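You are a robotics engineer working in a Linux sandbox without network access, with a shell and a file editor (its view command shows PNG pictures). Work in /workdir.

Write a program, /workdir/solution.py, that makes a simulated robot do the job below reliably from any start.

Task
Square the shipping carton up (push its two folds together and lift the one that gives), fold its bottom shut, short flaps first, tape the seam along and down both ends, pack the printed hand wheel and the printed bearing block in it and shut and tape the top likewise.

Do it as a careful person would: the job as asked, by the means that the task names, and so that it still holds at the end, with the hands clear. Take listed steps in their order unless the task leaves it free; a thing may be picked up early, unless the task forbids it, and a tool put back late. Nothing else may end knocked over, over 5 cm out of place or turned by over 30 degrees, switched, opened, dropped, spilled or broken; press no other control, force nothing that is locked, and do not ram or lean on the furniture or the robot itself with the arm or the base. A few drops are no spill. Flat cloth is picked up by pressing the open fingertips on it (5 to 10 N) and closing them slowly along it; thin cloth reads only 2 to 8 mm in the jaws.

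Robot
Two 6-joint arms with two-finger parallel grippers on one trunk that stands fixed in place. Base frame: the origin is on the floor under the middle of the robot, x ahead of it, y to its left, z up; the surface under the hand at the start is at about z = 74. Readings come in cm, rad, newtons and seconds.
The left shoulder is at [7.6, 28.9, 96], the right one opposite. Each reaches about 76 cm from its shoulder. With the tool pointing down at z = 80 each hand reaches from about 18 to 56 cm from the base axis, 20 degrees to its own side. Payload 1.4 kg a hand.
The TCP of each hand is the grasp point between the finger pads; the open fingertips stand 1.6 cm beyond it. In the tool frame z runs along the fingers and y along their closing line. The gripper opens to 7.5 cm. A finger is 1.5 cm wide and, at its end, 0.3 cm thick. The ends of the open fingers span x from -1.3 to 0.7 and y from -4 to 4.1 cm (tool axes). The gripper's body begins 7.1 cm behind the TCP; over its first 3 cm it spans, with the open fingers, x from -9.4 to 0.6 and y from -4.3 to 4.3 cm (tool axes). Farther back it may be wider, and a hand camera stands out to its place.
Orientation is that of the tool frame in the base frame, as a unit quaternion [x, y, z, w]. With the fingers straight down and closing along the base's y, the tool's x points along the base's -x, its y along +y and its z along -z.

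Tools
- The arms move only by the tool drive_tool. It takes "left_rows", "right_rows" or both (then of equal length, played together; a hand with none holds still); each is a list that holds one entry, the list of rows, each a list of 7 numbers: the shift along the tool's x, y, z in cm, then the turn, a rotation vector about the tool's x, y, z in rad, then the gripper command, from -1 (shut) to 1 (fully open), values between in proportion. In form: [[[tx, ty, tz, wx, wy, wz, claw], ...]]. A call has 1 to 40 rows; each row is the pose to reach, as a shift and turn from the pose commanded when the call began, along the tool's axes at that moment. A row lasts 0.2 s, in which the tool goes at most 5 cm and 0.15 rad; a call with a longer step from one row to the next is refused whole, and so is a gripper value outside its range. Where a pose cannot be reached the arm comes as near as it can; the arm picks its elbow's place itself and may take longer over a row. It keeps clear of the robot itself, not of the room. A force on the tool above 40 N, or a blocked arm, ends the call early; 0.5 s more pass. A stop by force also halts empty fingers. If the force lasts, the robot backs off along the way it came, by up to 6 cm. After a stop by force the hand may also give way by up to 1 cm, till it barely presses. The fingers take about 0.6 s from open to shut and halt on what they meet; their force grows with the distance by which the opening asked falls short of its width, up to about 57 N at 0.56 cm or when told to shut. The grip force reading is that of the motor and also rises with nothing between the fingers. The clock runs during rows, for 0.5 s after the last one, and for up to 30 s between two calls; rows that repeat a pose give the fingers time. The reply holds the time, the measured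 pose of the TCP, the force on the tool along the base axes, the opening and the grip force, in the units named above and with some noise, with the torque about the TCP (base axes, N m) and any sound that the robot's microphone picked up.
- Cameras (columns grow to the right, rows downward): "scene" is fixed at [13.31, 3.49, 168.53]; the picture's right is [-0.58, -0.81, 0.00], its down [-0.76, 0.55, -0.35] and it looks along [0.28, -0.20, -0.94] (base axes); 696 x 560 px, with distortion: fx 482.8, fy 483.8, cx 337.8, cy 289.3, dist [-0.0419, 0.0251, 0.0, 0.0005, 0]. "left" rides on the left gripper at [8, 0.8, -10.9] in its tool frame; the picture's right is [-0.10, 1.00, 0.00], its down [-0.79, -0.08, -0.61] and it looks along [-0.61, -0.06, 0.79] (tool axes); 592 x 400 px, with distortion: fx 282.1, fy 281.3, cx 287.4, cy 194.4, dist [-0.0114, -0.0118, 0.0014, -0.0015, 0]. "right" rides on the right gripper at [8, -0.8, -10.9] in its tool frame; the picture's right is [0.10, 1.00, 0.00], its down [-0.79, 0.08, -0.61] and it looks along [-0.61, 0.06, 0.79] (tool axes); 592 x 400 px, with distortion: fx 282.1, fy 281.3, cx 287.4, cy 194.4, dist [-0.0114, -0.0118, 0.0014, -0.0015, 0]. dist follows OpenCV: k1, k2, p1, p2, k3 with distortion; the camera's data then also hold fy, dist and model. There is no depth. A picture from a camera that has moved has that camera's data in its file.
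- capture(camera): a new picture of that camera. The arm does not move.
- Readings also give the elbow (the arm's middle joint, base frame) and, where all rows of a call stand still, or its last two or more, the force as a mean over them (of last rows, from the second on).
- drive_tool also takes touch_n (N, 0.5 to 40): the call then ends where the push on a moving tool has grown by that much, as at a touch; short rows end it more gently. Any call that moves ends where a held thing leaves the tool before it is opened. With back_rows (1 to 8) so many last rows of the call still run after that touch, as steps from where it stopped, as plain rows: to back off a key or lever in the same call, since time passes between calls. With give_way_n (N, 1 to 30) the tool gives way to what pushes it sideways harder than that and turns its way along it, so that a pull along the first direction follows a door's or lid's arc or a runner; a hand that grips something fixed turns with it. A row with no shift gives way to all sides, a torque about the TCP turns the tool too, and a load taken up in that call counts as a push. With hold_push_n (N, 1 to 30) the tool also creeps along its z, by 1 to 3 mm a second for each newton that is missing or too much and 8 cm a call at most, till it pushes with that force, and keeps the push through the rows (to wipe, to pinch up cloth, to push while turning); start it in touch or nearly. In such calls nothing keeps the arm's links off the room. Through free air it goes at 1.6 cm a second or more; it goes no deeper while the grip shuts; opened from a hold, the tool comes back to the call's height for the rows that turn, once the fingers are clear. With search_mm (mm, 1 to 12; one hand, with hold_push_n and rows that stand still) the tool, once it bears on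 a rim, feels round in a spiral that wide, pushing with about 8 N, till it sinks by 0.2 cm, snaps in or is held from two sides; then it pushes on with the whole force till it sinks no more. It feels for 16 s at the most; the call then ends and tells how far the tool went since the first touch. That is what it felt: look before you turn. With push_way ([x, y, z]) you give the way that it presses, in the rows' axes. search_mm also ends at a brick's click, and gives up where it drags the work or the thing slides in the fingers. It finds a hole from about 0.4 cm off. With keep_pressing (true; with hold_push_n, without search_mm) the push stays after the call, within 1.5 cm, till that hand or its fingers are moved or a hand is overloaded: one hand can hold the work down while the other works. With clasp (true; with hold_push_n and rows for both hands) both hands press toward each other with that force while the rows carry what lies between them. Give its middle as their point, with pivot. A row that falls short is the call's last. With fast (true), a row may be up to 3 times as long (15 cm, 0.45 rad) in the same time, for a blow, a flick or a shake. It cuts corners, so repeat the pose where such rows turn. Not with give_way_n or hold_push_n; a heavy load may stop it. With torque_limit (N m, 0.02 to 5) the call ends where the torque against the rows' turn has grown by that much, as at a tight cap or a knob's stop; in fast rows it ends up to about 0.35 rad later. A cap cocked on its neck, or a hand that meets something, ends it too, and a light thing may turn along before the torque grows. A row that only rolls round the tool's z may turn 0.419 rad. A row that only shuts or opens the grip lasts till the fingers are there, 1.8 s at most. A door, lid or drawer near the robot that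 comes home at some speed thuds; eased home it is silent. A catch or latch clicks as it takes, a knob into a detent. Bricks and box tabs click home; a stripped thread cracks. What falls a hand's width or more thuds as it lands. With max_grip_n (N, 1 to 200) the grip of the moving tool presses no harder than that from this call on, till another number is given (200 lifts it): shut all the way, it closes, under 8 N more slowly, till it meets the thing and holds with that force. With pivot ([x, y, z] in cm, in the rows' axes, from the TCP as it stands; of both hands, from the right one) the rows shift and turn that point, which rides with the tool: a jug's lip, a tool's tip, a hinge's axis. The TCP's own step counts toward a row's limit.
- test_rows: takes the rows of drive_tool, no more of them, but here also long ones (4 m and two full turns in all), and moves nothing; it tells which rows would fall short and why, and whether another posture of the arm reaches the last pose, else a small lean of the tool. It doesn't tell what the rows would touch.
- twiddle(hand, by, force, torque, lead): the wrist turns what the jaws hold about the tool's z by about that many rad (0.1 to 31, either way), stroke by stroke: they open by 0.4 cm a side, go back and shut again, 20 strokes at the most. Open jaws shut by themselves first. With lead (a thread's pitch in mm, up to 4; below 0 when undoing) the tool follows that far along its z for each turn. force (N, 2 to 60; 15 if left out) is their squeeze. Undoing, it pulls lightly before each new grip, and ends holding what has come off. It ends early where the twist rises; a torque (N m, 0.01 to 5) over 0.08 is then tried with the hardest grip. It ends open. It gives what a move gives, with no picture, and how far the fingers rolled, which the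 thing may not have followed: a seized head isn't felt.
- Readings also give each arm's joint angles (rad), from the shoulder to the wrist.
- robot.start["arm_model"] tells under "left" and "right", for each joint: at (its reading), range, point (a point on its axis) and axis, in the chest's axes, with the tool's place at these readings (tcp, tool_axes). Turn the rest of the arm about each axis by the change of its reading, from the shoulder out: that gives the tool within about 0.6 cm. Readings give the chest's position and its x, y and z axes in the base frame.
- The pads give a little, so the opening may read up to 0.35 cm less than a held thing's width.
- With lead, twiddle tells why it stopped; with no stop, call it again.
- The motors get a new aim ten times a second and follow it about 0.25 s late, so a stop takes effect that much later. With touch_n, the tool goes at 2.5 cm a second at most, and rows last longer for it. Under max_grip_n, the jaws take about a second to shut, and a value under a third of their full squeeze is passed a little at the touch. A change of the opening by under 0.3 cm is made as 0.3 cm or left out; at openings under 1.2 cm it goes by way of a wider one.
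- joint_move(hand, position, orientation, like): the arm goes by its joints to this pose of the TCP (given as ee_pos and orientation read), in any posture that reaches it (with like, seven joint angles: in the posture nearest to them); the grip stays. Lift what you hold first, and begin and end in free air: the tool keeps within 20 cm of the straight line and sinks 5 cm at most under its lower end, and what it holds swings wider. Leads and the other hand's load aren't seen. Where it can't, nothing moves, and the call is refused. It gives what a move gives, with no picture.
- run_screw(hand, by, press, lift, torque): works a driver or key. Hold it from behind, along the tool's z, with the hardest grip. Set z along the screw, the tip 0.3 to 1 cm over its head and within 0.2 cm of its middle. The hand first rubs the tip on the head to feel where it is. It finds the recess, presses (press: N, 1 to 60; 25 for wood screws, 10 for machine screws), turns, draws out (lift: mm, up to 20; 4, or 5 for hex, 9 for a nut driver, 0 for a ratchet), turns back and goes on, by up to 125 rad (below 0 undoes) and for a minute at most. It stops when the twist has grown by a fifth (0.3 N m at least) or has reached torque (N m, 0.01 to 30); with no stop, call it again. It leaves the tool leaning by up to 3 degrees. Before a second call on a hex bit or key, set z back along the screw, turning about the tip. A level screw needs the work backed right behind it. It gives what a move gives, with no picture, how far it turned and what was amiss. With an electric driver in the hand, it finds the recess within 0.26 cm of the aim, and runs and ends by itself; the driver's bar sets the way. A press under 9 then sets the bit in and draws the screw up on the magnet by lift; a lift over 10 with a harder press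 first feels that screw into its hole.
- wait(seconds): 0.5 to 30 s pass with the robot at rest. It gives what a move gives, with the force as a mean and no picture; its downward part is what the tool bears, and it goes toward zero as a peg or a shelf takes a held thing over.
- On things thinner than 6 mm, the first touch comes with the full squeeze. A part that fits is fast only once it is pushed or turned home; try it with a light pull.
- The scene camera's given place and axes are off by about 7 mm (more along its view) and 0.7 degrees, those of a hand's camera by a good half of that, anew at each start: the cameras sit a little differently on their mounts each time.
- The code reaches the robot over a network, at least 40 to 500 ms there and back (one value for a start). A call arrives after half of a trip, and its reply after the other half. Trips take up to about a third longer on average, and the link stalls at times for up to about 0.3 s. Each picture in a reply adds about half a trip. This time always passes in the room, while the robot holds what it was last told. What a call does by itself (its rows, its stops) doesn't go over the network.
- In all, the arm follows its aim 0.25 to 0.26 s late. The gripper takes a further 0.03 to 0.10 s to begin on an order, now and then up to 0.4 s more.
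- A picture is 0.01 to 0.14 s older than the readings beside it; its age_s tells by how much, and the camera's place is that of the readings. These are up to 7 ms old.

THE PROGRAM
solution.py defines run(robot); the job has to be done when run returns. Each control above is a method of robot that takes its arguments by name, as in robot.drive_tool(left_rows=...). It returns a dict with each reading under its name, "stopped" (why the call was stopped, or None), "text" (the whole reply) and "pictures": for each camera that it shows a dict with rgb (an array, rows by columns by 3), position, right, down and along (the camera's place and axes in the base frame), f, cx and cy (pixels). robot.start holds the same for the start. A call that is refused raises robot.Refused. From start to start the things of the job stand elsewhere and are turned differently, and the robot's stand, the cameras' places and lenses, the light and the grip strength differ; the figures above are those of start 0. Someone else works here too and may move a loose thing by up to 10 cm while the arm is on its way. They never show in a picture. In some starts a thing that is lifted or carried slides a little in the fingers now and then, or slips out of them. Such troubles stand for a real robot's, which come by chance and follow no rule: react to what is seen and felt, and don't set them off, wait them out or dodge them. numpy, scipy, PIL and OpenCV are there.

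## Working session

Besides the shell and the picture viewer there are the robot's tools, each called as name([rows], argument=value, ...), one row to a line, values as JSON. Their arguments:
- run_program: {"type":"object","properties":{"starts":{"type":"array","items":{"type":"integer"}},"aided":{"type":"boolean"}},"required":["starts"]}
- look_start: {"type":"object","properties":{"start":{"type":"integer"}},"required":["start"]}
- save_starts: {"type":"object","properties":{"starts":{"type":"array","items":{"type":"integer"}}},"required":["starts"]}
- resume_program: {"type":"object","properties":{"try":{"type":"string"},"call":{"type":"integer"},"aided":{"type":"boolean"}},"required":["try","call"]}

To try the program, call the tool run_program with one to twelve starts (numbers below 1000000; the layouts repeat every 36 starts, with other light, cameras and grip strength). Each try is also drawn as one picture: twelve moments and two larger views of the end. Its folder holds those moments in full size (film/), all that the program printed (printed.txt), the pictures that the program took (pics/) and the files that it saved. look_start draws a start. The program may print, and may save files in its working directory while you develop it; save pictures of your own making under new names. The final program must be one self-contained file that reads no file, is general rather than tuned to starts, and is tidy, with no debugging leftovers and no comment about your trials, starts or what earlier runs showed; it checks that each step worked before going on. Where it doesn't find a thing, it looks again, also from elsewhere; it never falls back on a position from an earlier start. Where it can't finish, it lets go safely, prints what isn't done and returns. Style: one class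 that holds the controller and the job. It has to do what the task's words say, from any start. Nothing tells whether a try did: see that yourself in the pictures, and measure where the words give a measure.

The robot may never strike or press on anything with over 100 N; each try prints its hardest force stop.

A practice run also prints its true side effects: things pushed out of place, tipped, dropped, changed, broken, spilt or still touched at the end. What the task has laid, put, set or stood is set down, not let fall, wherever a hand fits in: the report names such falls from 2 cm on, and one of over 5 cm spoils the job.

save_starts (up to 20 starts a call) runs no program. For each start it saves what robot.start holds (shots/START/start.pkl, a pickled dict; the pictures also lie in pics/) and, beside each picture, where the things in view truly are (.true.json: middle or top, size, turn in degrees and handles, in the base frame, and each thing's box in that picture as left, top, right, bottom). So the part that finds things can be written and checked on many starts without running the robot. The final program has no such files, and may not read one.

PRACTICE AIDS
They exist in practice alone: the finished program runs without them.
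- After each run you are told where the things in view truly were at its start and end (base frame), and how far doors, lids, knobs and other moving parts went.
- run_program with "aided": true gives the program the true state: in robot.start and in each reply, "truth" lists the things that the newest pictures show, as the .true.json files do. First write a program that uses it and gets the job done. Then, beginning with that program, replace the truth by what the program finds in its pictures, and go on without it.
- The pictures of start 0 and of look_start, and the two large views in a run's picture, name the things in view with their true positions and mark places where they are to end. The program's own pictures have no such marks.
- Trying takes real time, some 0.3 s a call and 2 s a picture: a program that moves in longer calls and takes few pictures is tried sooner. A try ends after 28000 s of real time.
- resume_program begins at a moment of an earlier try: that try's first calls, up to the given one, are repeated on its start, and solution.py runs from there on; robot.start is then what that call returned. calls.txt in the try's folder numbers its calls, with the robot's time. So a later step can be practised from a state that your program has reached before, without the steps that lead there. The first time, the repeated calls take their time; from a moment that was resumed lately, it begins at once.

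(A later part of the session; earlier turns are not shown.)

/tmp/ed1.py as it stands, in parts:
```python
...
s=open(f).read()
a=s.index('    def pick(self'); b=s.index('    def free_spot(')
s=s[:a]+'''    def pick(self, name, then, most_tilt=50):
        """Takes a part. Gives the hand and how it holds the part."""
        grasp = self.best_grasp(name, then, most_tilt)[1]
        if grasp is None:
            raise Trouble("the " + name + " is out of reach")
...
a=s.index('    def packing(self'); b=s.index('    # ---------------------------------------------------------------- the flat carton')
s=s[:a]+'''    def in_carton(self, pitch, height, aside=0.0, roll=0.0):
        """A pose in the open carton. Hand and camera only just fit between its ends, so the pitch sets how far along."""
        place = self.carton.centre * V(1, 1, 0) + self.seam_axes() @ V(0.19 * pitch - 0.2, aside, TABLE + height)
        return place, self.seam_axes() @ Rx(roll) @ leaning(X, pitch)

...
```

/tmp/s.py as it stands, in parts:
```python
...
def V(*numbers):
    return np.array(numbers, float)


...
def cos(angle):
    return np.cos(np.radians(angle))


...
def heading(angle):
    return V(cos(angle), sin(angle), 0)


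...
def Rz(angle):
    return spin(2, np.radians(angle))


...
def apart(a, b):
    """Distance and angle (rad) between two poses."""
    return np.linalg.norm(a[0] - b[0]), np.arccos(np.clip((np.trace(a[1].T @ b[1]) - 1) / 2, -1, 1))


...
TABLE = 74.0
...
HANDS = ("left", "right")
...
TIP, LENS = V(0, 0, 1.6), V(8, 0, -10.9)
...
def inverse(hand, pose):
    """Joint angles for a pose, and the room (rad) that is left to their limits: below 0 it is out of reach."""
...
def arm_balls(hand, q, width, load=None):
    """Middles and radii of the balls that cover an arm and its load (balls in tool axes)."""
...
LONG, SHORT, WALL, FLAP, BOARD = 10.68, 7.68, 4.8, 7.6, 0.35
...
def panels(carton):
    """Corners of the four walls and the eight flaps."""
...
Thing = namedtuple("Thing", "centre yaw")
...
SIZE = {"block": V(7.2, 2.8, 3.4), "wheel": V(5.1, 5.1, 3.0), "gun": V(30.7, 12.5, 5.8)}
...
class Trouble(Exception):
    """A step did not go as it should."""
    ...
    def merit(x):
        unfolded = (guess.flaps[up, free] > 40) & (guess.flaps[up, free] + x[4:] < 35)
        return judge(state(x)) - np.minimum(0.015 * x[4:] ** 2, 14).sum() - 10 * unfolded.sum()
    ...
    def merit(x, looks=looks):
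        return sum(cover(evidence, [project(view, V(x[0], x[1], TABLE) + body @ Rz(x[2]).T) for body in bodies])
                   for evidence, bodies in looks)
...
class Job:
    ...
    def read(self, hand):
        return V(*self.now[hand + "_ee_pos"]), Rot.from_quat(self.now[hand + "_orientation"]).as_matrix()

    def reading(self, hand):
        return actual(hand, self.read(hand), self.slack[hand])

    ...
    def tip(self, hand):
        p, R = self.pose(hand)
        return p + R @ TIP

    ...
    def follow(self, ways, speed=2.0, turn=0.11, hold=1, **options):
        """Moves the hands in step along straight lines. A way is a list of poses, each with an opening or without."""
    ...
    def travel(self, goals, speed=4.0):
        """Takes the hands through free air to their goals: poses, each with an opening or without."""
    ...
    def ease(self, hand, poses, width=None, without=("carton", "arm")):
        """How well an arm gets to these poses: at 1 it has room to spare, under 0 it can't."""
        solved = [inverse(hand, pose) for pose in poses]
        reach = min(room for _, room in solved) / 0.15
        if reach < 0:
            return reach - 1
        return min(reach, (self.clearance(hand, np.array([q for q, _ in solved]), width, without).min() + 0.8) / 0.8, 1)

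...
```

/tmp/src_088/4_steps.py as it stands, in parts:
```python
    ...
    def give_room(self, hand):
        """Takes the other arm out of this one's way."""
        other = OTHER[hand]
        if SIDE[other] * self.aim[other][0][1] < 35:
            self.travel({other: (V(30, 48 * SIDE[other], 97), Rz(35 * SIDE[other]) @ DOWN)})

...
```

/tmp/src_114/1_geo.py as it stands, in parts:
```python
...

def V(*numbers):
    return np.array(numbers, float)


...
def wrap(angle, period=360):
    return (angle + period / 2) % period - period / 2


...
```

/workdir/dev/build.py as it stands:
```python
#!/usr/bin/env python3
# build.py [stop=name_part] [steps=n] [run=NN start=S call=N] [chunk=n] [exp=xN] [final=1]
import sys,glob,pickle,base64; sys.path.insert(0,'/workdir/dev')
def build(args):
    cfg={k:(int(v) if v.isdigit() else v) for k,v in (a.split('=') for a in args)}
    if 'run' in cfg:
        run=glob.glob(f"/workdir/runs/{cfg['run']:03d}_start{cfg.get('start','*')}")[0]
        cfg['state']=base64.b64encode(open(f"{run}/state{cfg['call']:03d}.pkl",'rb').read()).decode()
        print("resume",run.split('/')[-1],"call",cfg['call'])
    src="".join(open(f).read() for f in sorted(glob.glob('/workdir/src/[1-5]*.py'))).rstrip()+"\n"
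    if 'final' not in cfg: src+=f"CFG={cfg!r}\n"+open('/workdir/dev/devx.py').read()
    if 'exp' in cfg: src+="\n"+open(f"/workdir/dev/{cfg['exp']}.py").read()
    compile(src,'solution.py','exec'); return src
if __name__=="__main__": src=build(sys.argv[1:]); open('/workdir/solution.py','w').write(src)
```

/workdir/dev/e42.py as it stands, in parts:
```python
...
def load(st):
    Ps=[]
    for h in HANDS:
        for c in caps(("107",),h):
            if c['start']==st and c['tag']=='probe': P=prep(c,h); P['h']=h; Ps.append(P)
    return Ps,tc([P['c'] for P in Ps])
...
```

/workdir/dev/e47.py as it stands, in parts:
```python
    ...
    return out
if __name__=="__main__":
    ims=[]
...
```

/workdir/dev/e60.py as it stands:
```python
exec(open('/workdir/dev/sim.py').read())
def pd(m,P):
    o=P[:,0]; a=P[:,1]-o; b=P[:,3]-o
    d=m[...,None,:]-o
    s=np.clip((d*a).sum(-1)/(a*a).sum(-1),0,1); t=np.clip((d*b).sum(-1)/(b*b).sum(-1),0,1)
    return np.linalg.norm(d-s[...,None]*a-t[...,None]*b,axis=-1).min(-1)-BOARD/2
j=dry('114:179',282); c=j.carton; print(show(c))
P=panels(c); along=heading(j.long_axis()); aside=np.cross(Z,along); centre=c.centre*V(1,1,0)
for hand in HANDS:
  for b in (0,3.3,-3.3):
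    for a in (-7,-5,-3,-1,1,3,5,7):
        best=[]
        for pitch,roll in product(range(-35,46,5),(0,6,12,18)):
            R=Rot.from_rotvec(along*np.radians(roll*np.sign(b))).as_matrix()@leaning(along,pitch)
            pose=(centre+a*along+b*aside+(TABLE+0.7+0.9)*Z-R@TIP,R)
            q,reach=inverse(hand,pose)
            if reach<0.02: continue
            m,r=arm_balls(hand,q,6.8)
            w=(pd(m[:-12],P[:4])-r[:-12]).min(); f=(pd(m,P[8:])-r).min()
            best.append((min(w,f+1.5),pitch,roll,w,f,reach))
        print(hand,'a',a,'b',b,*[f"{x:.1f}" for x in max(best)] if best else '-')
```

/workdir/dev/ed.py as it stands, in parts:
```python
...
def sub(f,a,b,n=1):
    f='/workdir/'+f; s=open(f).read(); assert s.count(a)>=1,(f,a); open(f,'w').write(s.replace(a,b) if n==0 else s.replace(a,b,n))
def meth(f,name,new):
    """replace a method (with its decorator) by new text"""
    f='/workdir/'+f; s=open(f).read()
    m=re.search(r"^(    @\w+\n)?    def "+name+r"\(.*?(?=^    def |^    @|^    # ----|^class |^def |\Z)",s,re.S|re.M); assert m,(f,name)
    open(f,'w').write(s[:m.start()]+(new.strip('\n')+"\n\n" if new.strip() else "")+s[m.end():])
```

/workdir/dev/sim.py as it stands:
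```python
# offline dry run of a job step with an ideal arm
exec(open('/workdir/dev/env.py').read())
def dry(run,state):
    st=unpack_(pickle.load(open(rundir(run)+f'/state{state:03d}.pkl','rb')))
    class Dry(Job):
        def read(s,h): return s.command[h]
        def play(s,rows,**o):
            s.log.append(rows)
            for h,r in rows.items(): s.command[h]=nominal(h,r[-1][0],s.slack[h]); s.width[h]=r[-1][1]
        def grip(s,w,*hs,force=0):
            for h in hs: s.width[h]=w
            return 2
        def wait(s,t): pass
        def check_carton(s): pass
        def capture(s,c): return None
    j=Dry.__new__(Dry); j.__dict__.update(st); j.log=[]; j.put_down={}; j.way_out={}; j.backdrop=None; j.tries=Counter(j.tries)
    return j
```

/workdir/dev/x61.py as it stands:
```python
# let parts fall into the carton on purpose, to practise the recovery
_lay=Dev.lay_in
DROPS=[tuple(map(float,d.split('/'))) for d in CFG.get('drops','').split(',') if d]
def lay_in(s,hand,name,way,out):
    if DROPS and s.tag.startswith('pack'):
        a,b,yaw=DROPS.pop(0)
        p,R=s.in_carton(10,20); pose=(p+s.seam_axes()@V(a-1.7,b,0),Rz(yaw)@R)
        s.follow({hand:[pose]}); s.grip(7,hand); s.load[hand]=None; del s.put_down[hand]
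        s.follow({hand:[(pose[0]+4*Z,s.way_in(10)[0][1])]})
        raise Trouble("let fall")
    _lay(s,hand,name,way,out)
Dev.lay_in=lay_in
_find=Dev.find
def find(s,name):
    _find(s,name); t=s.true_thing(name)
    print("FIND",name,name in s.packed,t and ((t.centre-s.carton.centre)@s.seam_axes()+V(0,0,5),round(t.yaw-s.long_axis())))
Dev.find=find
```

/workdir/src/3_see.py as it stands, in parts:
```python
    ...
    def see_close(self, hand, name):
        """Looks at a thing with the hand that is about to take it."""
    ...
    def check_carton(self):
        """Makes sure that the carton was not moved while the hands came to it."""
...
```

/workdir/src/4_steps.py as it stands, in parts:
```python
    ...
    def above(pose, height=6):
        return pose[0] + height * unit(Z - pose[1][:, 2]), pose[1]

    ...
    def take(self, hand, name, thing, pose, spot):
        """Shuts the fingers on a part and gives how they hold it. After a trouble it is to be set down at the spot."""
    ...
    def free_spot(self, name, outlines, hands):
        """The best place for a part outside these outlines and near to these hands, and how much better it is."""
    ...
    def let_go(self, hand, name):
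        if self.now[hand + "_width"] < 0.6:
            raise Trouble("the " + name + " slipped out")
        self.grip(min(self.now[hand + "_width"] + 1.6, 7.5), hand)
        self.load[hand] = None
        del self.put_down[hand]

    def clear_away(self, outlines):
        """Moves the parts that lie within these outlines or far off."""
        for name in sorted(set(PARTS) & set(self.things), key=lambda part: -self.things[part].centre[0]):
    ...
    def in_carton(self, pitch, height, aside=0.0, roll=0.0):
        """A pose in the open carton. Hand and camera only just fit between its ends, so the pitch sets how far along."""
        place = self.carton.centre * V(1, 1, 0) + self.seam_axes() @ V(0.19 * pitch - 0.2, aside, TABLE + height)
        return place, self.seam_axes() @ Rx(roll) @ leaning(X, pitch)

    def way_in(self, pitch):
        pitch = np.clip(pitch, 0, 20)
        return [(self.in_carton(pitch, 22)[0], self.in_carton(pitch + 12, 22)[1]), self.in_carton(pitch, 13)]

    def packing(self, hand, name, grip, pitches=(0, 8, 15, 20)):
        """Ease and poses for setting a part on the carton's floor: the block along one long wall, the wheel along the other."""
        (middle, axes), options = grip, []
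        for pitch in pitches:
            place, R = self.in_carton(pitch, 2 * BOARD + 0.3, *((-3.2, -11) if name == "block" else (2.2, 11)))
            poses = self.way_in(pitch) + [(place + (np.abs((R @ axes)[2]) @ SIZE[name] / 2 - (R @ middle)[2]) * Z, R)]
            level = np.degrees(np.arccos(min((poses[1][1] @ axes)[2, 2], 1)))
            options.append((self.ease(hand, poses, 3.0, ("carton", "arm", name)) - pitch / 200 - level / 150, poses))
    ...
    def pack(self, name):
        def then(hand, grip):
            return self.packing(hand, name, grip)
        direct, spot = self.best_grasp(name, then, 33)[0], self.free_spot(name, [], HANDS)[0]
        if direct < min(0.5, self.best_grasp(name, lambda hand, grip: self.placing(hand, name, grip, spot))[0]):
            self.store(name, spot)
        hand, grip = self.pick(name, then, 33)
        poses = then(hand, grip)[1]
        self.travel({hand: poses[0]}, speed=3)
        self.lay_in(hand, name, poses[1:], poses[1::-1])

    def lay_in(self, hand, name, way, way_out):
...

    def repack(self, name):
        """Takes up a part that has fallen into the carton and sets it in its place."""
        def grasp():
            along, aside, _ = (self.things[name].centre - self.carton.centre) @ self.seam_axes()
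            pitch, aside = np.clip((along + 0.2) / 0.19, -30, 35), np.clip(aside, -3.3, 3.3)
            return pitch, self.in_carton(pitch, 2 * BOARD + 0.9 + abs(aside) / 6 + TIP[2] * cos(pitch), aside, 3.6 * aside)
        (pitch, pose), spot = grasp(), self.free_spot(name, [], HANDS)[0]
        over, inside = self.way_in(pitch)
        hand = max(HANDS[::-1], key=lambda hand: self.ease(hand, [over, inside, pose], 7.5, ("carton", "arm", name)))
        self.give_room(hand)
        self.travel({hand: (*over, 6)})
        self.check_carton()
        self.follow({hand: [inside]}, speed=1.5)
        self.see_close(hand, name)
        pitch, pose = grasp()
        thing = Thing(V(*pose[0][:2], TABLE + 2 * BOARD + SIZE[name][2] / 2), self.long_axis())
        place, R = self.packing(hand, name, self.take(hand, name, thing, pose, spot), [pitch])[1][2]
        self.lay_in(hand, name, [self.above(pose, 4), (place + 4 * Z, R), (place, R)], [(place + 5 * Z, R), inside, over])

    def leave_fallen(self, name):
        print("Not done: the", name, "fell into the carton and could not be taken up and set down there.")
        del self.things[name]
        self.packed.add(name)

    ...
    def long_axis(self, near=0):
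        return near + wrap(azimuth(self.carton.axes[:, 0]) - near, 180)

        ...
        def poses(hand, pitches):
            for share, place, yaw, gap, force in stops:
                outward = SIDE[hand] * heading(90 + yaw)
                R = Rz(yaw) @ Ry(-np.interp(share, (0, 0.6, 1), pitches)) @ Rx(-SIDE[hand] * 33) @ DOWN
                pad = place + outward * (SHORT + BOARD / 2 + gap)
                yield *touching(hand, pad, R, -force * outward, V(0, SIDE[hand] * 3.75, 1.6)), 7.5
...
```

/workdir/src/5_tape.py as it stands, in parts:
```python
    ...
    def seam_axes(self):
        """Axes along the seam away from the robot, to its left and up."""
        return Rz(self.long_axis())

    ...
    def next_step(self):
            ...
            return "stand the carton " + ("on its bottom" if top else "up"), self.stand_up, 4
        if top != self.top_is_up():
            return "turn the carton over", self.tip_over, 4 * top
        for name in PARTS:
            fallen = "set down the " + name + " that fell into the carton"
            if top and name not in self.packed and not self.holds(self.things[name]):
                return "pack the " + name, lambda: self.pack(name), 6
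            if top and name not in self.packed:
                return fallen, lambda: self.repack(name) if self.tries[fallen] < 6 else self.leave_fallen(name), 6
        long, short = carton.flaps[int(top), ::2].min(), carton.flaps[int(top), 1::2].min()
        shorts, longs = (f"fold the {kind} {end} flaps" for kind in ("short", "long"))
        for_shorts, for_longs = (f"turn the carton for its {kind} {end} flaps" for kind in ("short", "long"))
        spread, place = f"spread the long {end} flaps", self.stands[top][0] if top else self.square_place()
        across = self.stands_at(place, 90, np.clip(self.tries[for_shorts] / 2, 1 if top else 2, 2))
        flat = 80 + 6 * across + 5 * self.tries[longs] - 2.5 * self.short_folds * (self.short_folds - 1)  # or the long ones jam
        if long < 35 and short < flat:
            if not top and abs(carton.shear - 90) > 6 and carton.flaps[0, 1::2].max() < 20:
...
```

View /tmp/a.png

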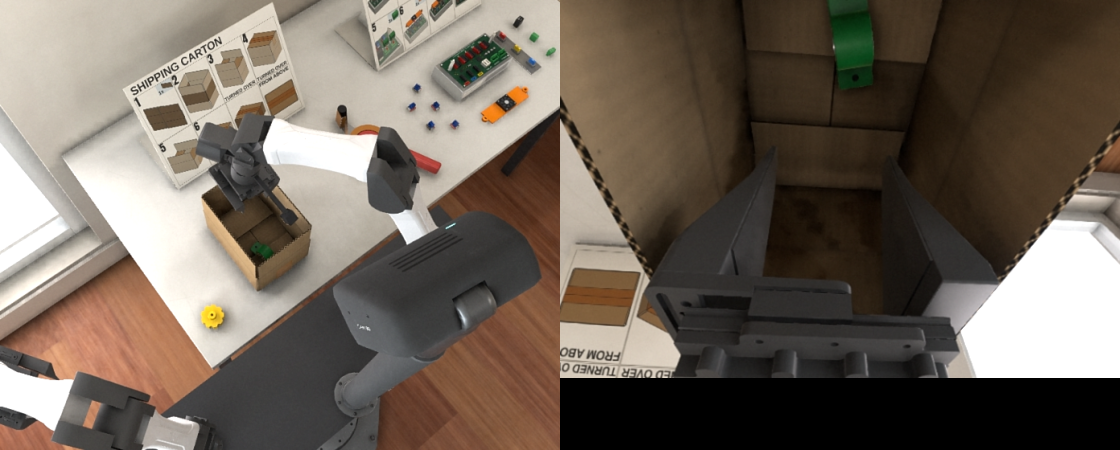

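```bash
cd /workdir && cat > dev/e61.py <<'EOF'
exec(open('/workdir/dev/e60.py').read().split("j=dry")[0])
j=dry('118:151',295); P=panels(j.carton)
for hand in HANDS:
  for pitch in (-24,-15,-10,-5,0,10,20,28,35):
    out=[]
    for b in (-3.3,0,3.3):
        pose=j.in_carton(pitch,0.7+.9+abs(b)/6+1.6*cos(pitch),b,3.6*b); q,reach=inverse(hand,pose)
        m,r=arm_balls(hand,q,7.5); d=pd(m,P)-r
        out.append("reach %.2f arm %.1f hand %.1f cam %.1f"%(reach,d[:12].min(),d[12:21].min(),d[21:25].min()))
    print(hand,pitch," | ".join(out))
EOF
python3 dev/e61.py
```

```text
left -24 reach -0.19 arm -2.2 hand 1.6 cam -0.6 | reach -0.25 arm -1.7 hand 1.0 cam -1.0 | reach -0.30 arm -1.2 hand -1.7 cam -1.0
left -15 reach -0.05 arm -2.5 hand 0.9 cam -0.2 | reach -0.13 arm -2.2 hand 1.8 cam -0.8 | reach -0.21 arm -1.5 hand -0.8 cam -1.2
left -10 reach 0.04 arm -1.6 hand 0.7 cam -0.1 | reach -0.06 arm -2.1 hand 1.4 cam -0.5 | reach -0.15 arm -1.5 hand -0.3 cam -1.1
left -5 reach 0.12 arm -0.5 hand 0.7 cam -0.3 | reach 0.02 arm -1.4 hand 0.7 cam -0.3 | reach -0.09 arm -1.3 hand 0.2 cam -0.9
left 0 reach 0.21 arm 0.5 hand 0.5 cam -0.4 | reach 0.09 arm -0.4 hand 0.5 cam -0.4 | reach -0.04 arm -0.8 hand 0.6 cam -0.5
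left 10 reach 0.38 arm 2.2 hand 0.3 cam -0.5 | reach 0.26 arm 1.2 hand 0.2 cam -0.4 | reach 0.13 arm 0.5 hand 0.2 cam -0.4
left 20 reach 0.54 arm 2.7 hand 0.0 cam -0.2 | reach 0.43 arm 1.7 hand -0.0 cam -0.2 | reach 0.31 arm 1.0 hand -0.1 cam -0.1
left 28 reach 0.67 arm 2.8 hand -0.2 cam 0.2 | reach 0.57 arm 1.9 hand -0.2 cam 0.3 | reach 0.46 arm 1.2 hand -0.3 cam 0.4
left 35 reach 0.77 arm 2.6 hand -0.3 cam 0.8 | reach 0.69 arm 1.8 hand -0.3 cam 0.9 | reach 0.60 arm 1.3 hand -0.4 cam 1.0
right -24 reach 0.17 arm -3.9 hand 0.3 cam 0.8 | reach 0.29 arm -3.7 hand 2.1 cam 0.7 | reach 0.39 arm -3.5 hand 0.3 cam 0.7
right -15 reach 0.31 arm -3.8 hand 0.6 cam 0.2 | reach 0.44 arm -4.0 hand 1.3 cam 0.1 | reach 0.56 arm -3.3 hand 0.6 cam 0.1
right -10 reach 0.39 arm -3.3 hand 0.7 cam -0.2 | reach 0.53 arm -3.0 hand 0.9 cam -0.1 | reach 0.66 arm -2.2 hand 0.7 cam -0.1
right -5 reach 0.47 arm -2.3 hand 0.7 cam -0.4 | reach 0.62 arm -1.9 hand 0.7 cam -0.3 | reach 0.75 arm -1.1 hand 0.6 cam -0.3
right 0 reach 0.56 arm -1.3 hand 0.5 cam -0.5 | reach 0.71 arm -0.9 hand 0.5 cam -0.5 | reach 0.85 arm -0.0 hand 0.4 cam -0.4
right 10 reach 0.75 arm 0.4 hand 0.3 cam -0.6 | reach 0.90 arm 0.9 hand 0.2 cam -0.5 | reach 1.04 arm 1.7 hand 0.2 cam -0.5
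right 20 reach 0.97 arm 1.6 hand 0.0 cam -0.3 | reach 1.11 arm 2.2 hand -0.0 cam -0.2 | reach 1.25 arm 3.0 hand -0.1 cam -0.2
right 28 reach 1.10 arm 1.9 hand -0.2 cam 0.2 | reach 1.26 arm 2.4 hand -0.2 cam 0.2 | reach 1.22 arm 3.2 hand -0.3 cam 0.3
right 35 reach 1.04 arm 2.1 hand -0.3 cam 0.8 | reach 1.19 arm 2.4 hand -0.3 cam 0.8 | reach 1.15 arm 3.0 hand -0.4 cam 0.9
```

```bash
cd /workdir && python3 - <<'EOF'
exec(open('/workdir/dev/ed.py').read())
f='src/4_steps.py'
meth(f,'way_in','''
    def way_in(self, pitch):
        pitch = min(pitch, 20)
        return [(self.in_carton(pitch, 22)[0], self.in_carton(pitch + 12, 22)[1]), self.in_carton(pitch, 13)]

    def enter(self, hand, over, inside):
        self.travel({hand: over}, speed=3)
        self.check_carton()
        self.way_out[hand] = lambda: self.follow({hand: [inside, over[:2]][int(self.tip(hand)[2] > inside[0][2]):]}, hold=0)
        self.follow({hand: [inside]}, speed=1.5, hold=0)
''')
sub(f,'''        poses = then(hand, grip)[1]
        self.travel({hand: poses[0]}, speed=3)
        self.lay_in(hand, name, poses[1:], poses[1::-1])
''','''        over, inside, down = then(hand, grip)[1]
        self.enter(hand, over, inside)
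        self.lay_in(hand, name, [down])
''')
meth(f,'lay_in','''
    def lay_in(self, hand, name, way):
        self.follow({hand: way}, speed=1.2)
        if apart(self.reading(hand), way[-1])[0] > 2.5:
            raise Trouble("the " + name + " does not go into the carton")
        self.let_go(hand, name)
        self.packed.add(name)
        self.way_out.pop(hand)()
        self.find(name)
''')
meth(f,'repack','''
    def repack(self, name):
        """Takes up a part that has fallen into the carton and sets it in its place."""
        def grasp():
            along, aside, _ = (self.things[name].centre - self.carton.centre) @ self.seam_axes()
            pitch, aside = np.clip((along + 0.2) / 0.19, 0, 35), np.clip(aside, -3.3, 3.3)
            place, R = self.in_carton(pitch, 2 * BOARD + 0.5 + abs(aside) / 6 + TIP[2] * cos(pitch), aside, 3.6 * aside)
            return pitch, (place + np.clip(along, -1.5, 0) * heading(self.long_axis()), R)
        (pitch, pose), spot = grasp(), self.free_spot(name, [], HANDS)[0]
        over, inside = self.way_in(pitch)
        hand = max(HANDS[::-1], key=lambda hand: self.ease(hand, [over, inside, pose], 7.5, ("carton", "arm", name)))
        self.give_room(hand)
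        self.enter(hand, (*over, 6), inside)
        self.see_close(hand, name)
        pitch, pose = grasp()
        thing = Thing(V(*pose[0][:2], TABLE + 2 * BOARD + SIZE[name][2] / 2), self.long_axis())
        place, R = self.packing(hand, name, self.take(hand, name, thing, pose, spot), [pitch])[1][2]
        self.lay_in(hand, name, [self.above(pose, 4), (place + 4 * Z, R), (place, R)])
''')
f='src/5_tape.py'
sub(f,'''                self.load[hand] = None
                del self.put_down[hand]
                self.way_out.pop(hand, None)
''','''                self.load[hand] = None
                del self.put_down[hand]
                if self.way_out.get(hand) == self.leave_seam:
                    del self.way_out[hand]
''')
sub(f,'self.tries[fallen] < 6 else self.leave_fallen(name), 6','self.tries[fallen] < 5 else self.leave_fallen(name), 9')
sub('dev/x61.py','def lay_in(s,hand,name,way,out):','def lay_in(s,hand,name,way):')
sub('dev/x61.py','_lay(s,hand,name,way,out)','_lay(s,hand,name,way)')
sub('dev/x61.py','''p,R=s.in_carton(10,20); pose=(p+s.seam_axes()@V(a-1.7,b,0),Rz(yaw)@R)''','''p,R=s.in_carton(10,16); pose=(p+s.seam_axes()@V(a-1.7,b,0),Rz(yaw)@R)''')
sub('dev/x61.py','''        s.follow({hand:[(pose[0]+4*Z,s.way_in(10)[0][1])]})
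''','')
EOF
python3 dev/build.py run=114 start=151 call=277 stop=turn_the exp=x61 drops=-2/1/15,4/2/0
```

```text
resume 114_start151 call 277
```

resume_program(try="114_start151", call=277, aided=true)

```text
start 151: the program ran to its end; ended at 815 s after 60 calls; force stops 0; side effects: none; picture: runs/119_start151/film.png
truly, at the start (base frame, cm): printed hand wheel middle [23.9, 12.1, 75.5], turned 75.0 degrees; shipping carton inside top [46.7, -5.4, 81.8], turned -179.0 degrees; printed bearing block middle [48.1, 9.4, 75.7], turned -25.0 degrees; shipping carton back top flap middle [32.0, -18.6, 75.1], turned to 0.0 degrees (shut 90.0, open 0.0); shipping carton back wall middle [31.8, -10.0, 75.1], turned to 178.0 degrees (shut 90.0, open 0.0); shipping carton front top flap middle [47.0, -18.2, 74.2], turned to 0.0 degrees (shut 90.0, open 0.0); shipping carton left top flap middle [50.0, -17.8, 74.8], turned to 0.0 degrees (shut 90.0, open 0.0); shipping carton back bottom flap middle [31.6, -1.3, 75.1], turned to 0.0 degrees (shut 90.0, open 0.0); shipping carton left wall middle [49.8, -9.5, 74.8], turned to 2.0 degrees (shut 90.0, open 0.0); shipping carton front bottom flap middle [46.6, -1.0, 74.2], turned to 0.0 degrees (shut 90.0, open 0.0); shipping carton left bottom flap middle [49.6, -1.3, 74.8], turned to 0.0 degrees (shut 90.0, open 0.0); red tape gun middle [41.6, -49.1, 76.9], turned 10.0 degrees; carton leaflet middle [71.6, -20.0, 87.3], turned -90.0 degrees
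truly, at the end (base frame, cm): shipping carton middle [38.9, -14.0, 79.0], turned 180.0 degrees; printed hand wheel middle [43.2, -5.2, 76.2], turned 100.0 degrees; shipping carton inside top [39.0, -6.3, 74.8], turned 180.0 degrees; printed bearing block middle [38.3, -9.7, 76.3], turned 8.0 degrees; shipping carton front top flap middle [38.9, -14.0, 87.6], turned to 0.4 degrees (shut 90.0, open 0.0); shipping carton left top flap middle [49.6, -6.4, 87.2], turned to -1.5 degrees (shut 90.0, open 0.0); shipping carton left wall middle [49.5, -6.4, 79.0], turned to 89.0 degrees (shut 90.0, open 0.0); shipping carton back top flap middle [38.8, 1.3, 87.6], turned to 1.4 degrees (shut 90.0, open 0.0); shipping carton right top flap middle [28.1, -6.3, 87.2], turned to -1.4 degrees (shut 90.0, open 0.0); shipping carton front bottom flap middle [38.9, -10.2, 74.2], turned to 90.3 degrees (shut 90.0, open 0.0); shipping carton left bottom flap middle [45.7, -6.4, 74.6], turned to 90.0 degrees (shut 90.0, open 0.0); carton leaflet middle [71.6, -20.0, 87.3], turned -90.0 degrees; shipping carton back wall middle [38.8, 1.4, 79.0], turned to 91.0 degrees (shut 90.0, open 0.0); shipping carton right wall middle [28.2, -6.2, 79.0], turned to 89.0 degrees (shut 90.0, open 0.0); shipping carton back bottom flap middle [38.8, -2.5, 74.2], turned to 90.3 degrees (shut 90.0, open 0.0); shipping carton right bottom flap middle [32.0, -6.2, 74.6], turned to 90.0 degrees (shut 90.0, open 0.0)
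truly, parts that move: shipping carton back top flap turns from 90 (shut) to 0 (open) degrees: 0 at the start, 0 to 1.5 on the way, 1.4 at the end; shipping carton back wall turns from 90 (shut) to 0 (open) degrees: 178 at the start, 91 to 178 on the way, 91 at the end; shipping carton front top flap turns from 90 (shut) to 0 (open) degrees: 0 at the start, 0 to 0.4 on the way, 0.4 at the end; shipping carton left top flap turns from 90 (shut) to 0 (open) degrees: 0 at the start, -1.7 to 3.5 on the way, -1.5 at the end; shipping carton back bottom flap turns from 90 (shut) to 0 (open) degrees: 0 at the start, 0 to 90.5 on the way, 90.3 at the end; shipping carton left wall turns from 90 (shut) to 0 (open) degrees: 2 at the start, 2 to 89 on the way, 89 at the end; shipping carton front bottom flap turns from 90 (shut) to 0 (open) degrees: 0 at the start, 0 to 90.4 on the way, 90.3 at the end; shipping carton left bottom flap turns from 90 (shut) to 0 (open) degrees: 0 at the start, 0 to 92.7 on the way, 90 at the end
T14 pack the block @288: let fall pack
FIND block False (array([-2.6,  1. ,  2.5]), 19)
FIND block True (array([-1.1, -3.7,  2.3]), 10)
T16 pack the wheel @319: let fall pack
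FIND wheel False (array([3.8, 2.4, 2.3]), 99)
FIND wheel True (array([4.4, 1.7, 2.2]), 100)
END turn the carton for its short top flaps calls 337 t 815 err [0.6 0.2]
Done: the carton is packed and taped.
```

```bash
cd /workdir && cut -c1-150 runs/119_start151/log.txt | grep -v "^        c=" | grep -A9 "STEP.*fell" | head -60
```

```text
  # STEP 15 set down the block that fell into the carton call 295
[296] drive t=738.5 l11 [29.9 48.9 97.2] F[2.1 1.8 1.4] w7.01 
[297] drive t=742.7 r17 [38.8 -6.1 96. ] F[-2.6 -1.3 -0.4] w6.03 
[298] captu t=None 
[299] drive t=745.2 r6 [38.9 -6.3 87.1] F[-1.2 -0.8  0.4] w6.03 
[300] captu t=None 
  # CLOSE block [37.2 -5.6 75.7] 18 [ 0.6  0.1 -0.8]
[301] drive t=747.7 r9 [37.5 -5.3 77.1] F[-0.3  0.5  1.2] w7.5 
[302] drive t=751.7 r5 [37.6 -5.1 77. ] F[-2.4 -1.4  2.8] w2.78 
[303] drive t=754.8 r13 [39.3 -9.2 77.9] F[-1.6  0.   4.3] w2.73 
--
  # STEP 17 set down the wheel that fell into the carton call 324
[325] drive t=793.7 l11 [29.6 49.  96.9] F[-2.  -1.1 -1. ] w6.98 
[326] drive t=798.4 r17 [42.3 -6.4 96.3] F[-0.1  0.2  1.5] w6.03 
[327] captu t=None 
[328] drive t=800.6 r6 [42.3 -6.6 87.2] F[-0.4  0.   1.3] w6.03 
[329] captu t=None 
  # CLOSE wheel [43.6 -4.7 75.5] 0 [ 1.  -0.2 -0.8]
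[330] drive t=803.4 r9 [43.2 -4.4 77.3] F[-3.3  0.4  7.2] w7.49 
[331] drive t=806.2 r5 [43.5 -4.4 77.3] F[1.4 0.8 3. ] w5.17 
[332] drive t=808.7 r10 [43.4 -4.5 77.8] F[-0.3 -0.8  1.2] w5.17 
```

```bash
cd /workdir && cp -r src /tmp/src_119 && python3 dev/build.py final=1 && awk 'length>120{n++} END{print n, "over 120"}' solution.py && awk 'length>125{print FILENAME":"FNR": "length}' src/*.py | wc -l; awk '{print length}' solution.py | sort -n | tail -3; python3 - <<'EOF'
import ast,re
s=open('/workdir/solution.py').read(); t=ast.parse(s)
names=[n.name for n in ast.walk(t) if isinstance(n,(ast.FunctionDef,ast.ClassDef))]
for n in t.body:
    if isinstance(n,ast.Assign):
        for x in ast.walk(n.targets[0]):
            if isinstance(x,ast.Name): names.append(x.id)
attrs=set(re.findall(r"self\.(\w+)",s))
for n in sorted(set(names)|attrs):
    if len(re.findall(r"\b"+n+r"\b",s))<2: print("unused",n)
for f in ast.walk(t):
    if isinstance(f,ast.FunctionDef):
        st={x.id for x in ast.walk(f) if isinstance(x,ast.Name) and isinstance(x.ctx,ast.Store)}|{a.arg for a in f.args.args}
        ld={x.id for x in ast.walk(f) if isinstance(x,ast.Name) and isinstance(x.ctx,ast.Load)}
        if st-ld-{'_'}: print(f.name,st-ld-{'_'})
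EOF
awk 'length>120{print FILENAME":"FNR":"$0}' src/*.py | cut -c5- | head -150
```

```text
59 over 120
33
137
138
148
unused __init__
grasps {'self'}
fold_grip {'self'}
gun_pose {'self'}
carrying {'self'}
1z_vision.py:62:    """The best merit near a start and its parameters, found by drawing ever nearer to the best of a crowd of guesses."""
1z_vision.py:108:    shown = (sample(edges, pixels) * np.column_stack([dx * dx - dy * dy, 2 * dx * dy])[:, None]).sum(-1) / length[:, None]
1z_vision.py:138:    best, x = climb(merit, np.zeros(4 + len(free)), (loose, loose, 4 * loose, 6 * (guess.shear > 8), *[0] * len(free)), 12)
1z_vision.py:148:    places = V(*product(np.arange(-24, 25, 2), np.arange(-24, 25, 2), [0])) + carton.centre * V(1, 1, 0) + (TABLE + 8) * Z
1z_vision.py:153:               for R in [np.eye(3), BOTTOM_UP] + lying for yaw in range(0, 360, 20) for shift in product((-3, 0, 3), repeat=2)]
1z_vision.py:172:    grown = (quads[:, :, None] + 2 * view.lens[0] / depth(view, carton.centre) * V(*product((-1, 1), (-1, 1)))).reshape(12, -1, 2)
1z_vision.py:190:        return carton._replace(centre=carton.centre + x[:3], axes=Rot.from_rotvec(np.radians(x[3:])).as_matrix() @ carton.axes)
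1z_vision.py:240:    "flat carton": [(card_colour, [brick((x, x + 12.4), (y, y + 12.2), (0.6,)) for x in (-12.4, 0) for y in (-18.3, -6.1, 6.1)])],
1z_vision.py:252:    probes = [np.vstack([body.mean(0) + share * (body[::len(body) // 9 + 1] - body.mean(0)) for body in bodies for share in (0.3, 0.75)])
1z_vision.py:267:        share = min(best / max(framed, 2.5 * area(HANDLE), 30), 1.6 * merit(x, [(looks[0][0], [HANDLE])]) / max(area(HANDLE), 30))
1z_vision.py:277:    floor = np.maximum(ramp(view.red - 0.5 * view.yellow, 0.1, 0.18) * ramp(view.yellow, 0.05, 0.15), ramp(view.bright, -0.9, -1.3))
2_ctrl.py:24:        self.trim, self.offset = np.zeros(3), np.zeros(3)  # of the roller: command against reading, reading against truth
2_ctrl.py:51:        commands = {hand: [(nominal(hand, pose, self.slack[hand]), width) for pose, width in row] for hand, row in rows.items()}
2_ctrl.py:90:            self.now = self.robot.joint_move(hand=hand, position=p.tolist(), like=list(self.now[hand + "_joint angles"]),
2_ctrl.py:143:                np.max([(self.foot(y) - x) * cos(LEAN) + (z - TABLE) * sin(LEAN), z - 101, y - self.leaflet.centre[1] - 22], 0),
2_ctrl.py:157:        stretch = (middles[..., 10, 0] - 6) * np.cos(q[..., 0]) - (SIDE[hand] * middles[..., 10, 1] - 30) * np.sin(q[..., 0])
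2_ctrl.py:161:        """Joint angles from start to goal, closely spaced: a straight line, bowed so that it keeps clear of everything."""
2_ctrl.py:171:            return np.maximum(np.minimum(need, margin) - self.clearance(hand, q, other=other), 0) + 30 * np.maximum(beyond, 0)
2_ctrl.py:211:            rows[hand] = [(pose, self.width[hand]) for pose in zip(*forward(hand, (padded if together else steps)[hand]))]
2_ctrl.py:228:        rated = [[(self.ease(hand, way, width), way, arm_balls(hand, [inverse(hand, pose)[0] for pose in way], width)[0][:, :16])
3_see.py:12:            view = view._replace(eye=place + axes @ read_axes.T @ (view.eye - read), axes=axes @ read_axes.T @ view.axes)
3_see.py:39:            merit = (np.minimum(self.sight(hand, q, targets), 4) + 10 * np.minimum(self.clearance(hand, q, without=("arm",)) - 4, 0)
3_see.py:53:        for hand, swing, reach, height, tilt in product(HANDS, range(-75, 76, 15), range(20, 50, 6), (96, 102), (0, 12, 25)):
3_see.py:97:        """Reads the flat carton, the loose things and the table's edges from a view, if the whole carton shows in it."""
3_see.py:146:                    sightings.append((hand, nominal(hand, (p, R), self.slack[hand]), R.T @ (seen.centre - p), R.T @ seen.axes))
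3_see.py:154:        self.carton = self.seen = resting(carton.centre + doubt * x[:3], Rz(0.6 * doubt * x[2]) @ carton.axes, carton.shear, carton.flaps)
3_see.py:163:            found = max(found, spot(view, "block on its side", low, high, range(-180, 180, 20)), key=lambda option: option[0])
3_see.py:172:        found = (self.locate(view, name, least=0.35 if name in PARTS else 0.5) for view in chain(*map(self.views, areas)))
3_see.py:213:                    merit, carton = max((merit + 10, carton), fit_carton(judge, guess, 2, bends), key=lambda fit: fit[0])
4_steps.py:26:                ease *= 0.5 ** sum(by == hand and max(apart(pose, other) / V(3, 0.5)) < 1 for by, other in self.failed_grasps)
4_steps.py:88:        hulls = [cv2.convexHull(np.float32(outline[..., :2]).reshape(-1, 2)) for outline in outlines + [panels(self.carton)]]
4_steps.py:128:        """A pose in the open carton. Hand and camera only just fit between its ends, so the pitch sets how far along."""
4_steps.py:139:        self.way_out[hand] = lambda: self.follow({hand: [inside, over[:2]][int(self.tip(hand)[2] > inside[0][2]):]}, hold=0)
4_steps.py:143:        """Ease and poses for setting a part on the carton's floor: the block along one long wall, the wheel along the other."""
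4_steps.py:211:                options.append((min(room, 12 * reach - 1, 2) - (0.01 if top else 0.1) * y + 0.02 * yaw - 0.05 * x, x, y, yaw))
4_steps.py:242:        if (abs(yaw) < 7 and -1.5 < start[0] - end[0] < 3.5 and -2 < start[1] - end[1] < 4 and start[1] < self.side - 21.5
4_steps.py:247:            way = [(start + f * (end - start) + sin(180 * f) * V(*bulge, 0), (1 - f) * yaw) for f in np.linspace(0, 1, 9)]
4_steps.py:275:                               leaning(unit(tip - V(6, 30 * SIDE[hand], 0)), tilt), force), 0) for tip, height, force in stops]
4_steps.py:276:        ways = {hand: max([(self.ease(hand, presses(hand, back, tilt), 0) - back / 30 - tilt / 300, presses(hand, back, tilt))
4_steps.py:331:                         "left": [self.at_fold("left", corner, -3 * Z - 0.6 * force * left) for _, force in stops]}, speed=0.5, hold=2)
4_steps.py:356:            end, deep, tall, back = self.square_place(), 2 * SHORT * sin(carton.shear), FLAP + 2 * WALL, SHORT * cos(carton.shear)
4_steps.py:358:        for hand, aside, steep, flat in product(HANDS[::-1], (0,) if taped else (0, 2.5, -2.5), (80, 74), (10, 16, 22, 30)):
4_steps.py:368:            way = [hold(0, 0, flat + 14, sink + 3, 7, 5.5), hold(0, 0, flat + 7, sink - 1.8, 7, 5.5), hold(0, 0, flat, sink, 7),
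4_steps.py:369:                   hold(0, 0, flat, sink, 2.5), hold(0, flat - 10, flat), hold(0.1, flat - 2, flat), hold(0.35, 36, 40, 0.5), hold(0.55, 52, 55, 1),
4_steps.py:405:        return self.carton.flaps[int(self.top_is_up()), np.argmax(np.array([Y, -X, -Y, X]) @ self.carton.axes.T @ inward)]
4_steps.py:413:        return abs(wrap(yaw - self.long_axis(), 180)) < 4.5 * leeway and np.linalg.norm((place - self.rim())[:2]) < 1.8 * leeway
4_steps.py:449:        stops = [(0, shear, 4.5, 6), (0, shear, 0, 6), *[(f, shear + f * (over - shear), 0.5, 0) for f in np.linspace(0, 1, 6)],
4_steps.py:451:        tucks = [(0, 5.7, 0, 0), (15, 5.7, 3, 12), (30, 5.7, 8, 16), (45, 5.6, 14, 18), (60, 5.5, 20, 19), (80, 5.3, 24, 21),
4_steps.py:459:                place = start + share * shift + SIDE[hand] * LONG * heading(turn) + (5.8 + lift) * Z - (1 + lift / 2.5) * wall
4_steps.py:481:            self.follow({hand: [way[9][:2], (way[9][0] + 4.5 * Z, way[9][1])] for hand, way in ways.items()}, speed=1, hold=0)
4_steps.py:492:            stops = [(28, 11, 0), (28, 6, 0), (0, 5.6, 0), (-10, 5.6, 3), (-20, 5.6, 4), (0, 5.6, 0), (28, 6, 0), (28, 11, 0)]
4_steps.py:493:            return [(*touching(hand, self.rim() + (SHORT - 0.3 - 5.6 * sin(angle)) * out + height * Z, R, force * out), 0)
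4_steps.py:564:                way, lag = [], V(*[(stop[3] - self.tip(hand)) @ along for hand, stop, along in zip(HANDS, stops, inward)])
4_steps.py:583:        ways = self.best_pair({hand: [list(poses(hand, pitches)) for pitches in product((30, 40, 15), (0, 12, 25), (10, 25, 35))]
4_steps.py:614:            tipped = resting((x, carton.centre[1]), Rz(turn) @ Ry(90 * share) @ Rz(-yaw) @ carton.axes, 90, carton.flaps)
5_tape.py:139:        return self.press_seam(-3, ((7, 0, 7.5), (4, 0, 7.5), (2, 6, 7), (1, 10.5, 6), (0.5, 13, 5.5), (0, 15, 5)), (-25,), FAR_WAY)
5_tape.py:142:        return self.press_seam(5, [(5, 0, 1.5), (0.3, 0, 1.5)] + [(0, force, 1.5) for force in (8, 13, 17)], (-75, -60, -45), NEAR_WAY)
5_tape.py:210:        self.follow({"right": [self.roller_command(place, 87) for place in (V(7.5, -6, 3), V(REACH + 2, 0, 3))]}, hold=0)
5_tape.py:300:        flat = 80 + 6 * across + 5 * self.tries[longs] - 2.5 * self.short_folds * (self.short_folds - 1)  # or the long ones jam
```

```bash
cd /workdir && cat > dev/tidy.py <<'EOF'
# wraps lines over 120 columns at commas/operators inside brackets; checks that the program's AST stays the same
import ast,glob,io,tokenize,textwrap,re,sys
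FILES=sorted(glob.glob('/workdir/src/[1-5]*.py')); W=120
def whole(): return "".join(open(f).read() for f in FILES)
def norm(src):
    t=ast.parse(src)
    for n in ast.walk(t):
        if isinstance(n,ast.Expr) and isinstance(n.value,ast.Constant) and isinstance(n.value.value,str): n.value.value=" ".join(n.value.value.split())
    return ast.dump(t)
def wrap_once(src,skip):
    lines=src.split("\n"); toks=list(tokenize.generate_tokens(io.StringIO(src).readline))
    for i,l in enumerate(lines,1):
        if len(l)<=W or l in skip: continue
        ind=len(l)-len(l.lstrip())
        if l.lstrip().startswith('"""') and l.endswith('"""'):
            lines[i-1:i]=textwrap.wrap(l.strip(),W,initial_indent=" "*ind,subsequent_indent=" "*ind); return "\n".join(lines)
        stack,cands=[],[]
        for k,t in enumerate(toks):
            if t.start[0]>i: break
            if t.type==tokenize.OP and t.string in "([{":
                nxt=toks[k+1]
                while nxt.type in(tokenize.NL,tokenize.COMMENT): k+=1; nxt=toks[k+1]
                stack.append(nxt.start[1])
            elif t.type==tokenize.OP and t.string in ")]}": stack.pop()
            elif t.start[0]==i and stack and t.start[1]>ind+8:
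                if t.string=="," and t.type==tokenize.OP: cands.append((t.end[1],stack[-1],len(stack),0))
                elif t.type==tokenize.NAME and t.string in("for","and","or"): cands.append((t.start[1],stack[-1],len(stack),-0.6))
                elif t.string in("+","-") and l[t.start[1]-1]==" " and l[t.end[1]]==" ": cands.append((t.start[1],stack[-1],len(stack),0.6))
        ok=[(d+pen-0.004*c,c,col) for c,col,d,pen in cands if c<=W and l[c:].strip() and col+len(l[c:].strip())<=W and c>col+6]
        if not ok: skip.add(l); print("by hand:",l.strip()[:90]); continue
        _,c,col=min(ok); lines[i-1:i]=[l[:c].rstrip()," "*col+l[c:].strip()]; return "\n".join(lines)
if __name__=="__main__":
    before=whole(); mark="#@@@\n"; src=mark.join(open(f).read() for f in FILES); skip=set()
    while (new:=wrap_once(src,skip)): src=new
    assert norm(src.replace(mark,""))==norm(before)
    for f,s in zip(FILES,src.split(mark)): open(f,'w').write(s)
EOF
python3 - <<'EOF'
import ast,glob,re
exec(open('/workdir/dev/ed.py').read())
F=sorted(glob.glob('/workdir/src/[1-5]*.py')); mark="#@@@\n"; src=mark.join(open(f).read() for f in F)
while True:
    lines=src.split("\n"); off=[0]
    for l in lines: off.append(off[-1]+len(l)+1)
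    pos=lambda ln,c: off[ln-1]+len(lines[ln-1].encode()[:c].decode())
    for n in ast.walk(ast.parse(src)):
        if isinstance(n,ast.Call) and getattr(n.func,'id','')=='max' and n.keywords and re.fullmatch(r"lambda (\w+): \1\[0\]",ast.unparse(n.keywords[0].value)):
            a,b=pos(n.lineno,n.col_offset),pos(n.end_lineno,n.end_col_offset); k=pos(n.keywords[0].lineno,n.keywords[0].col_offset)
            inner=src[a+4:k].rstrip().rstrip(',')
            if len(n.args)==1 and isinstance(n.args[0],ast.GeneratorExp): inner=inner[1:-1]
            src=src[:a]+"top_rated("+inner.replace("\n","\n"+" "*6)+")"+src[b:]; break
    else: break
for f,s in zip(F,src.split(mark)): open(f,'w').write(s)
sub('src/1_geo.py','''def V(*numbers):''','''def top_rated(*options):
    """Like max, for options that begin with their merit."""
    return max(*options, key=lambda option: option[0])


def V(*numbers):''')
EOF
python3 dev/tidy.py; grep -n -A1 "top_rated" src/*.py | grep -v "^--" | cut -c5-150 | head -70
```

```text
by hand: self.trim, self.offset = np.zeros(3), np.zeros(3)  # of the roller: command against readin
by hand: end, deep, tall, back = self.square_place(), 2 * SHORT * sin(carton.shear), FLAP + 2 * WAL
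by hand: place = start + share * shift + SIDE[hand] * LONG * heading(turn) + (5.8 + lift) * Z - (1 
1_geo.py:16:def top_rated(*options):
1_geo.py-17-    """Like max, for options that begin with their merit."""
1z_vision.py:72:        best = top_rated(best, (merits.max(), start + top[0] * spread))
1z_vision.py-73-        scatter = 0.5 * scatter + 0.45 * ((top - middle).T * weights) @ (top - middle)
2_ctrl.py:271:            self.follow({hand: [top_rated(options)[1]]}, speed=1.2)
2_ctrl.py-272-
3_see.py:107:        self.carton = self.seen = top_rated(fit_carton(judge, guess, 0.4) for guess in guesses)[1]
3_see.py-108-        self.things = {name: thing for name in SIZE if (thing := self.locate(view, name))}
3_see.py:169:            found = top_rated(found, spot(view, "block on its side", low, high, range(-180, 180, 20)))
3_see.py-170-        share, place, yaw = found
3_see.py:220:                    merit, carton = top_rated((merit + 10, carton), fit_carton(judge, guess, 2, bends))
3_see.py-221-                    merit = judge(carton)
4_steps.py:30:                best = top_rated(best, (ease, (hand, pose)))
4_steps.py-31-                if ease >= 0.7:
4_steps.py:49:        return top_rated(options)
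4_steps.py-50-
4_steps.py:155:        return top_rated(options)
4_steps.py-156-
4_steps.py:224:                    best = top_rated(best, (merit + 2 * ease - 2, (V(x, y, 0), yaw)))
4_steps.py-225-            self.stands[top] = best[1]
4_steps.py:262:            best = top_rated(best, (room - 0.1 * np.linalg.norm(bulge), way))
4_steps.py-263-        return best[1]
4_steps.py:285:        ways = {hand: top_rated([(self.ease(hand, presses(hand, back, tilt), 0) - back / 30 - tilt / 300,
4_steps.py-286-                                  presses(hand, back, tilt))
4_steps.py:387:        _, hand, way, leave = top_rated(options)
4_steps.py-388-        self.give_room(hand)
4_steps.py:448:        _, hand, way, twist = top_rated(options)
4_steps.py-449-        self.give_room(hand)
4_steps.py:563:        return top_rated(options)
4_steps.py-564-
5_tape.py:57:        _, hold, grip = top_rated(options)
5_tape.py-58-        gun = self.take_gun(hold, grip)
5_tape.py:136:        return top_rated(options)
5_tape.py-137-
```

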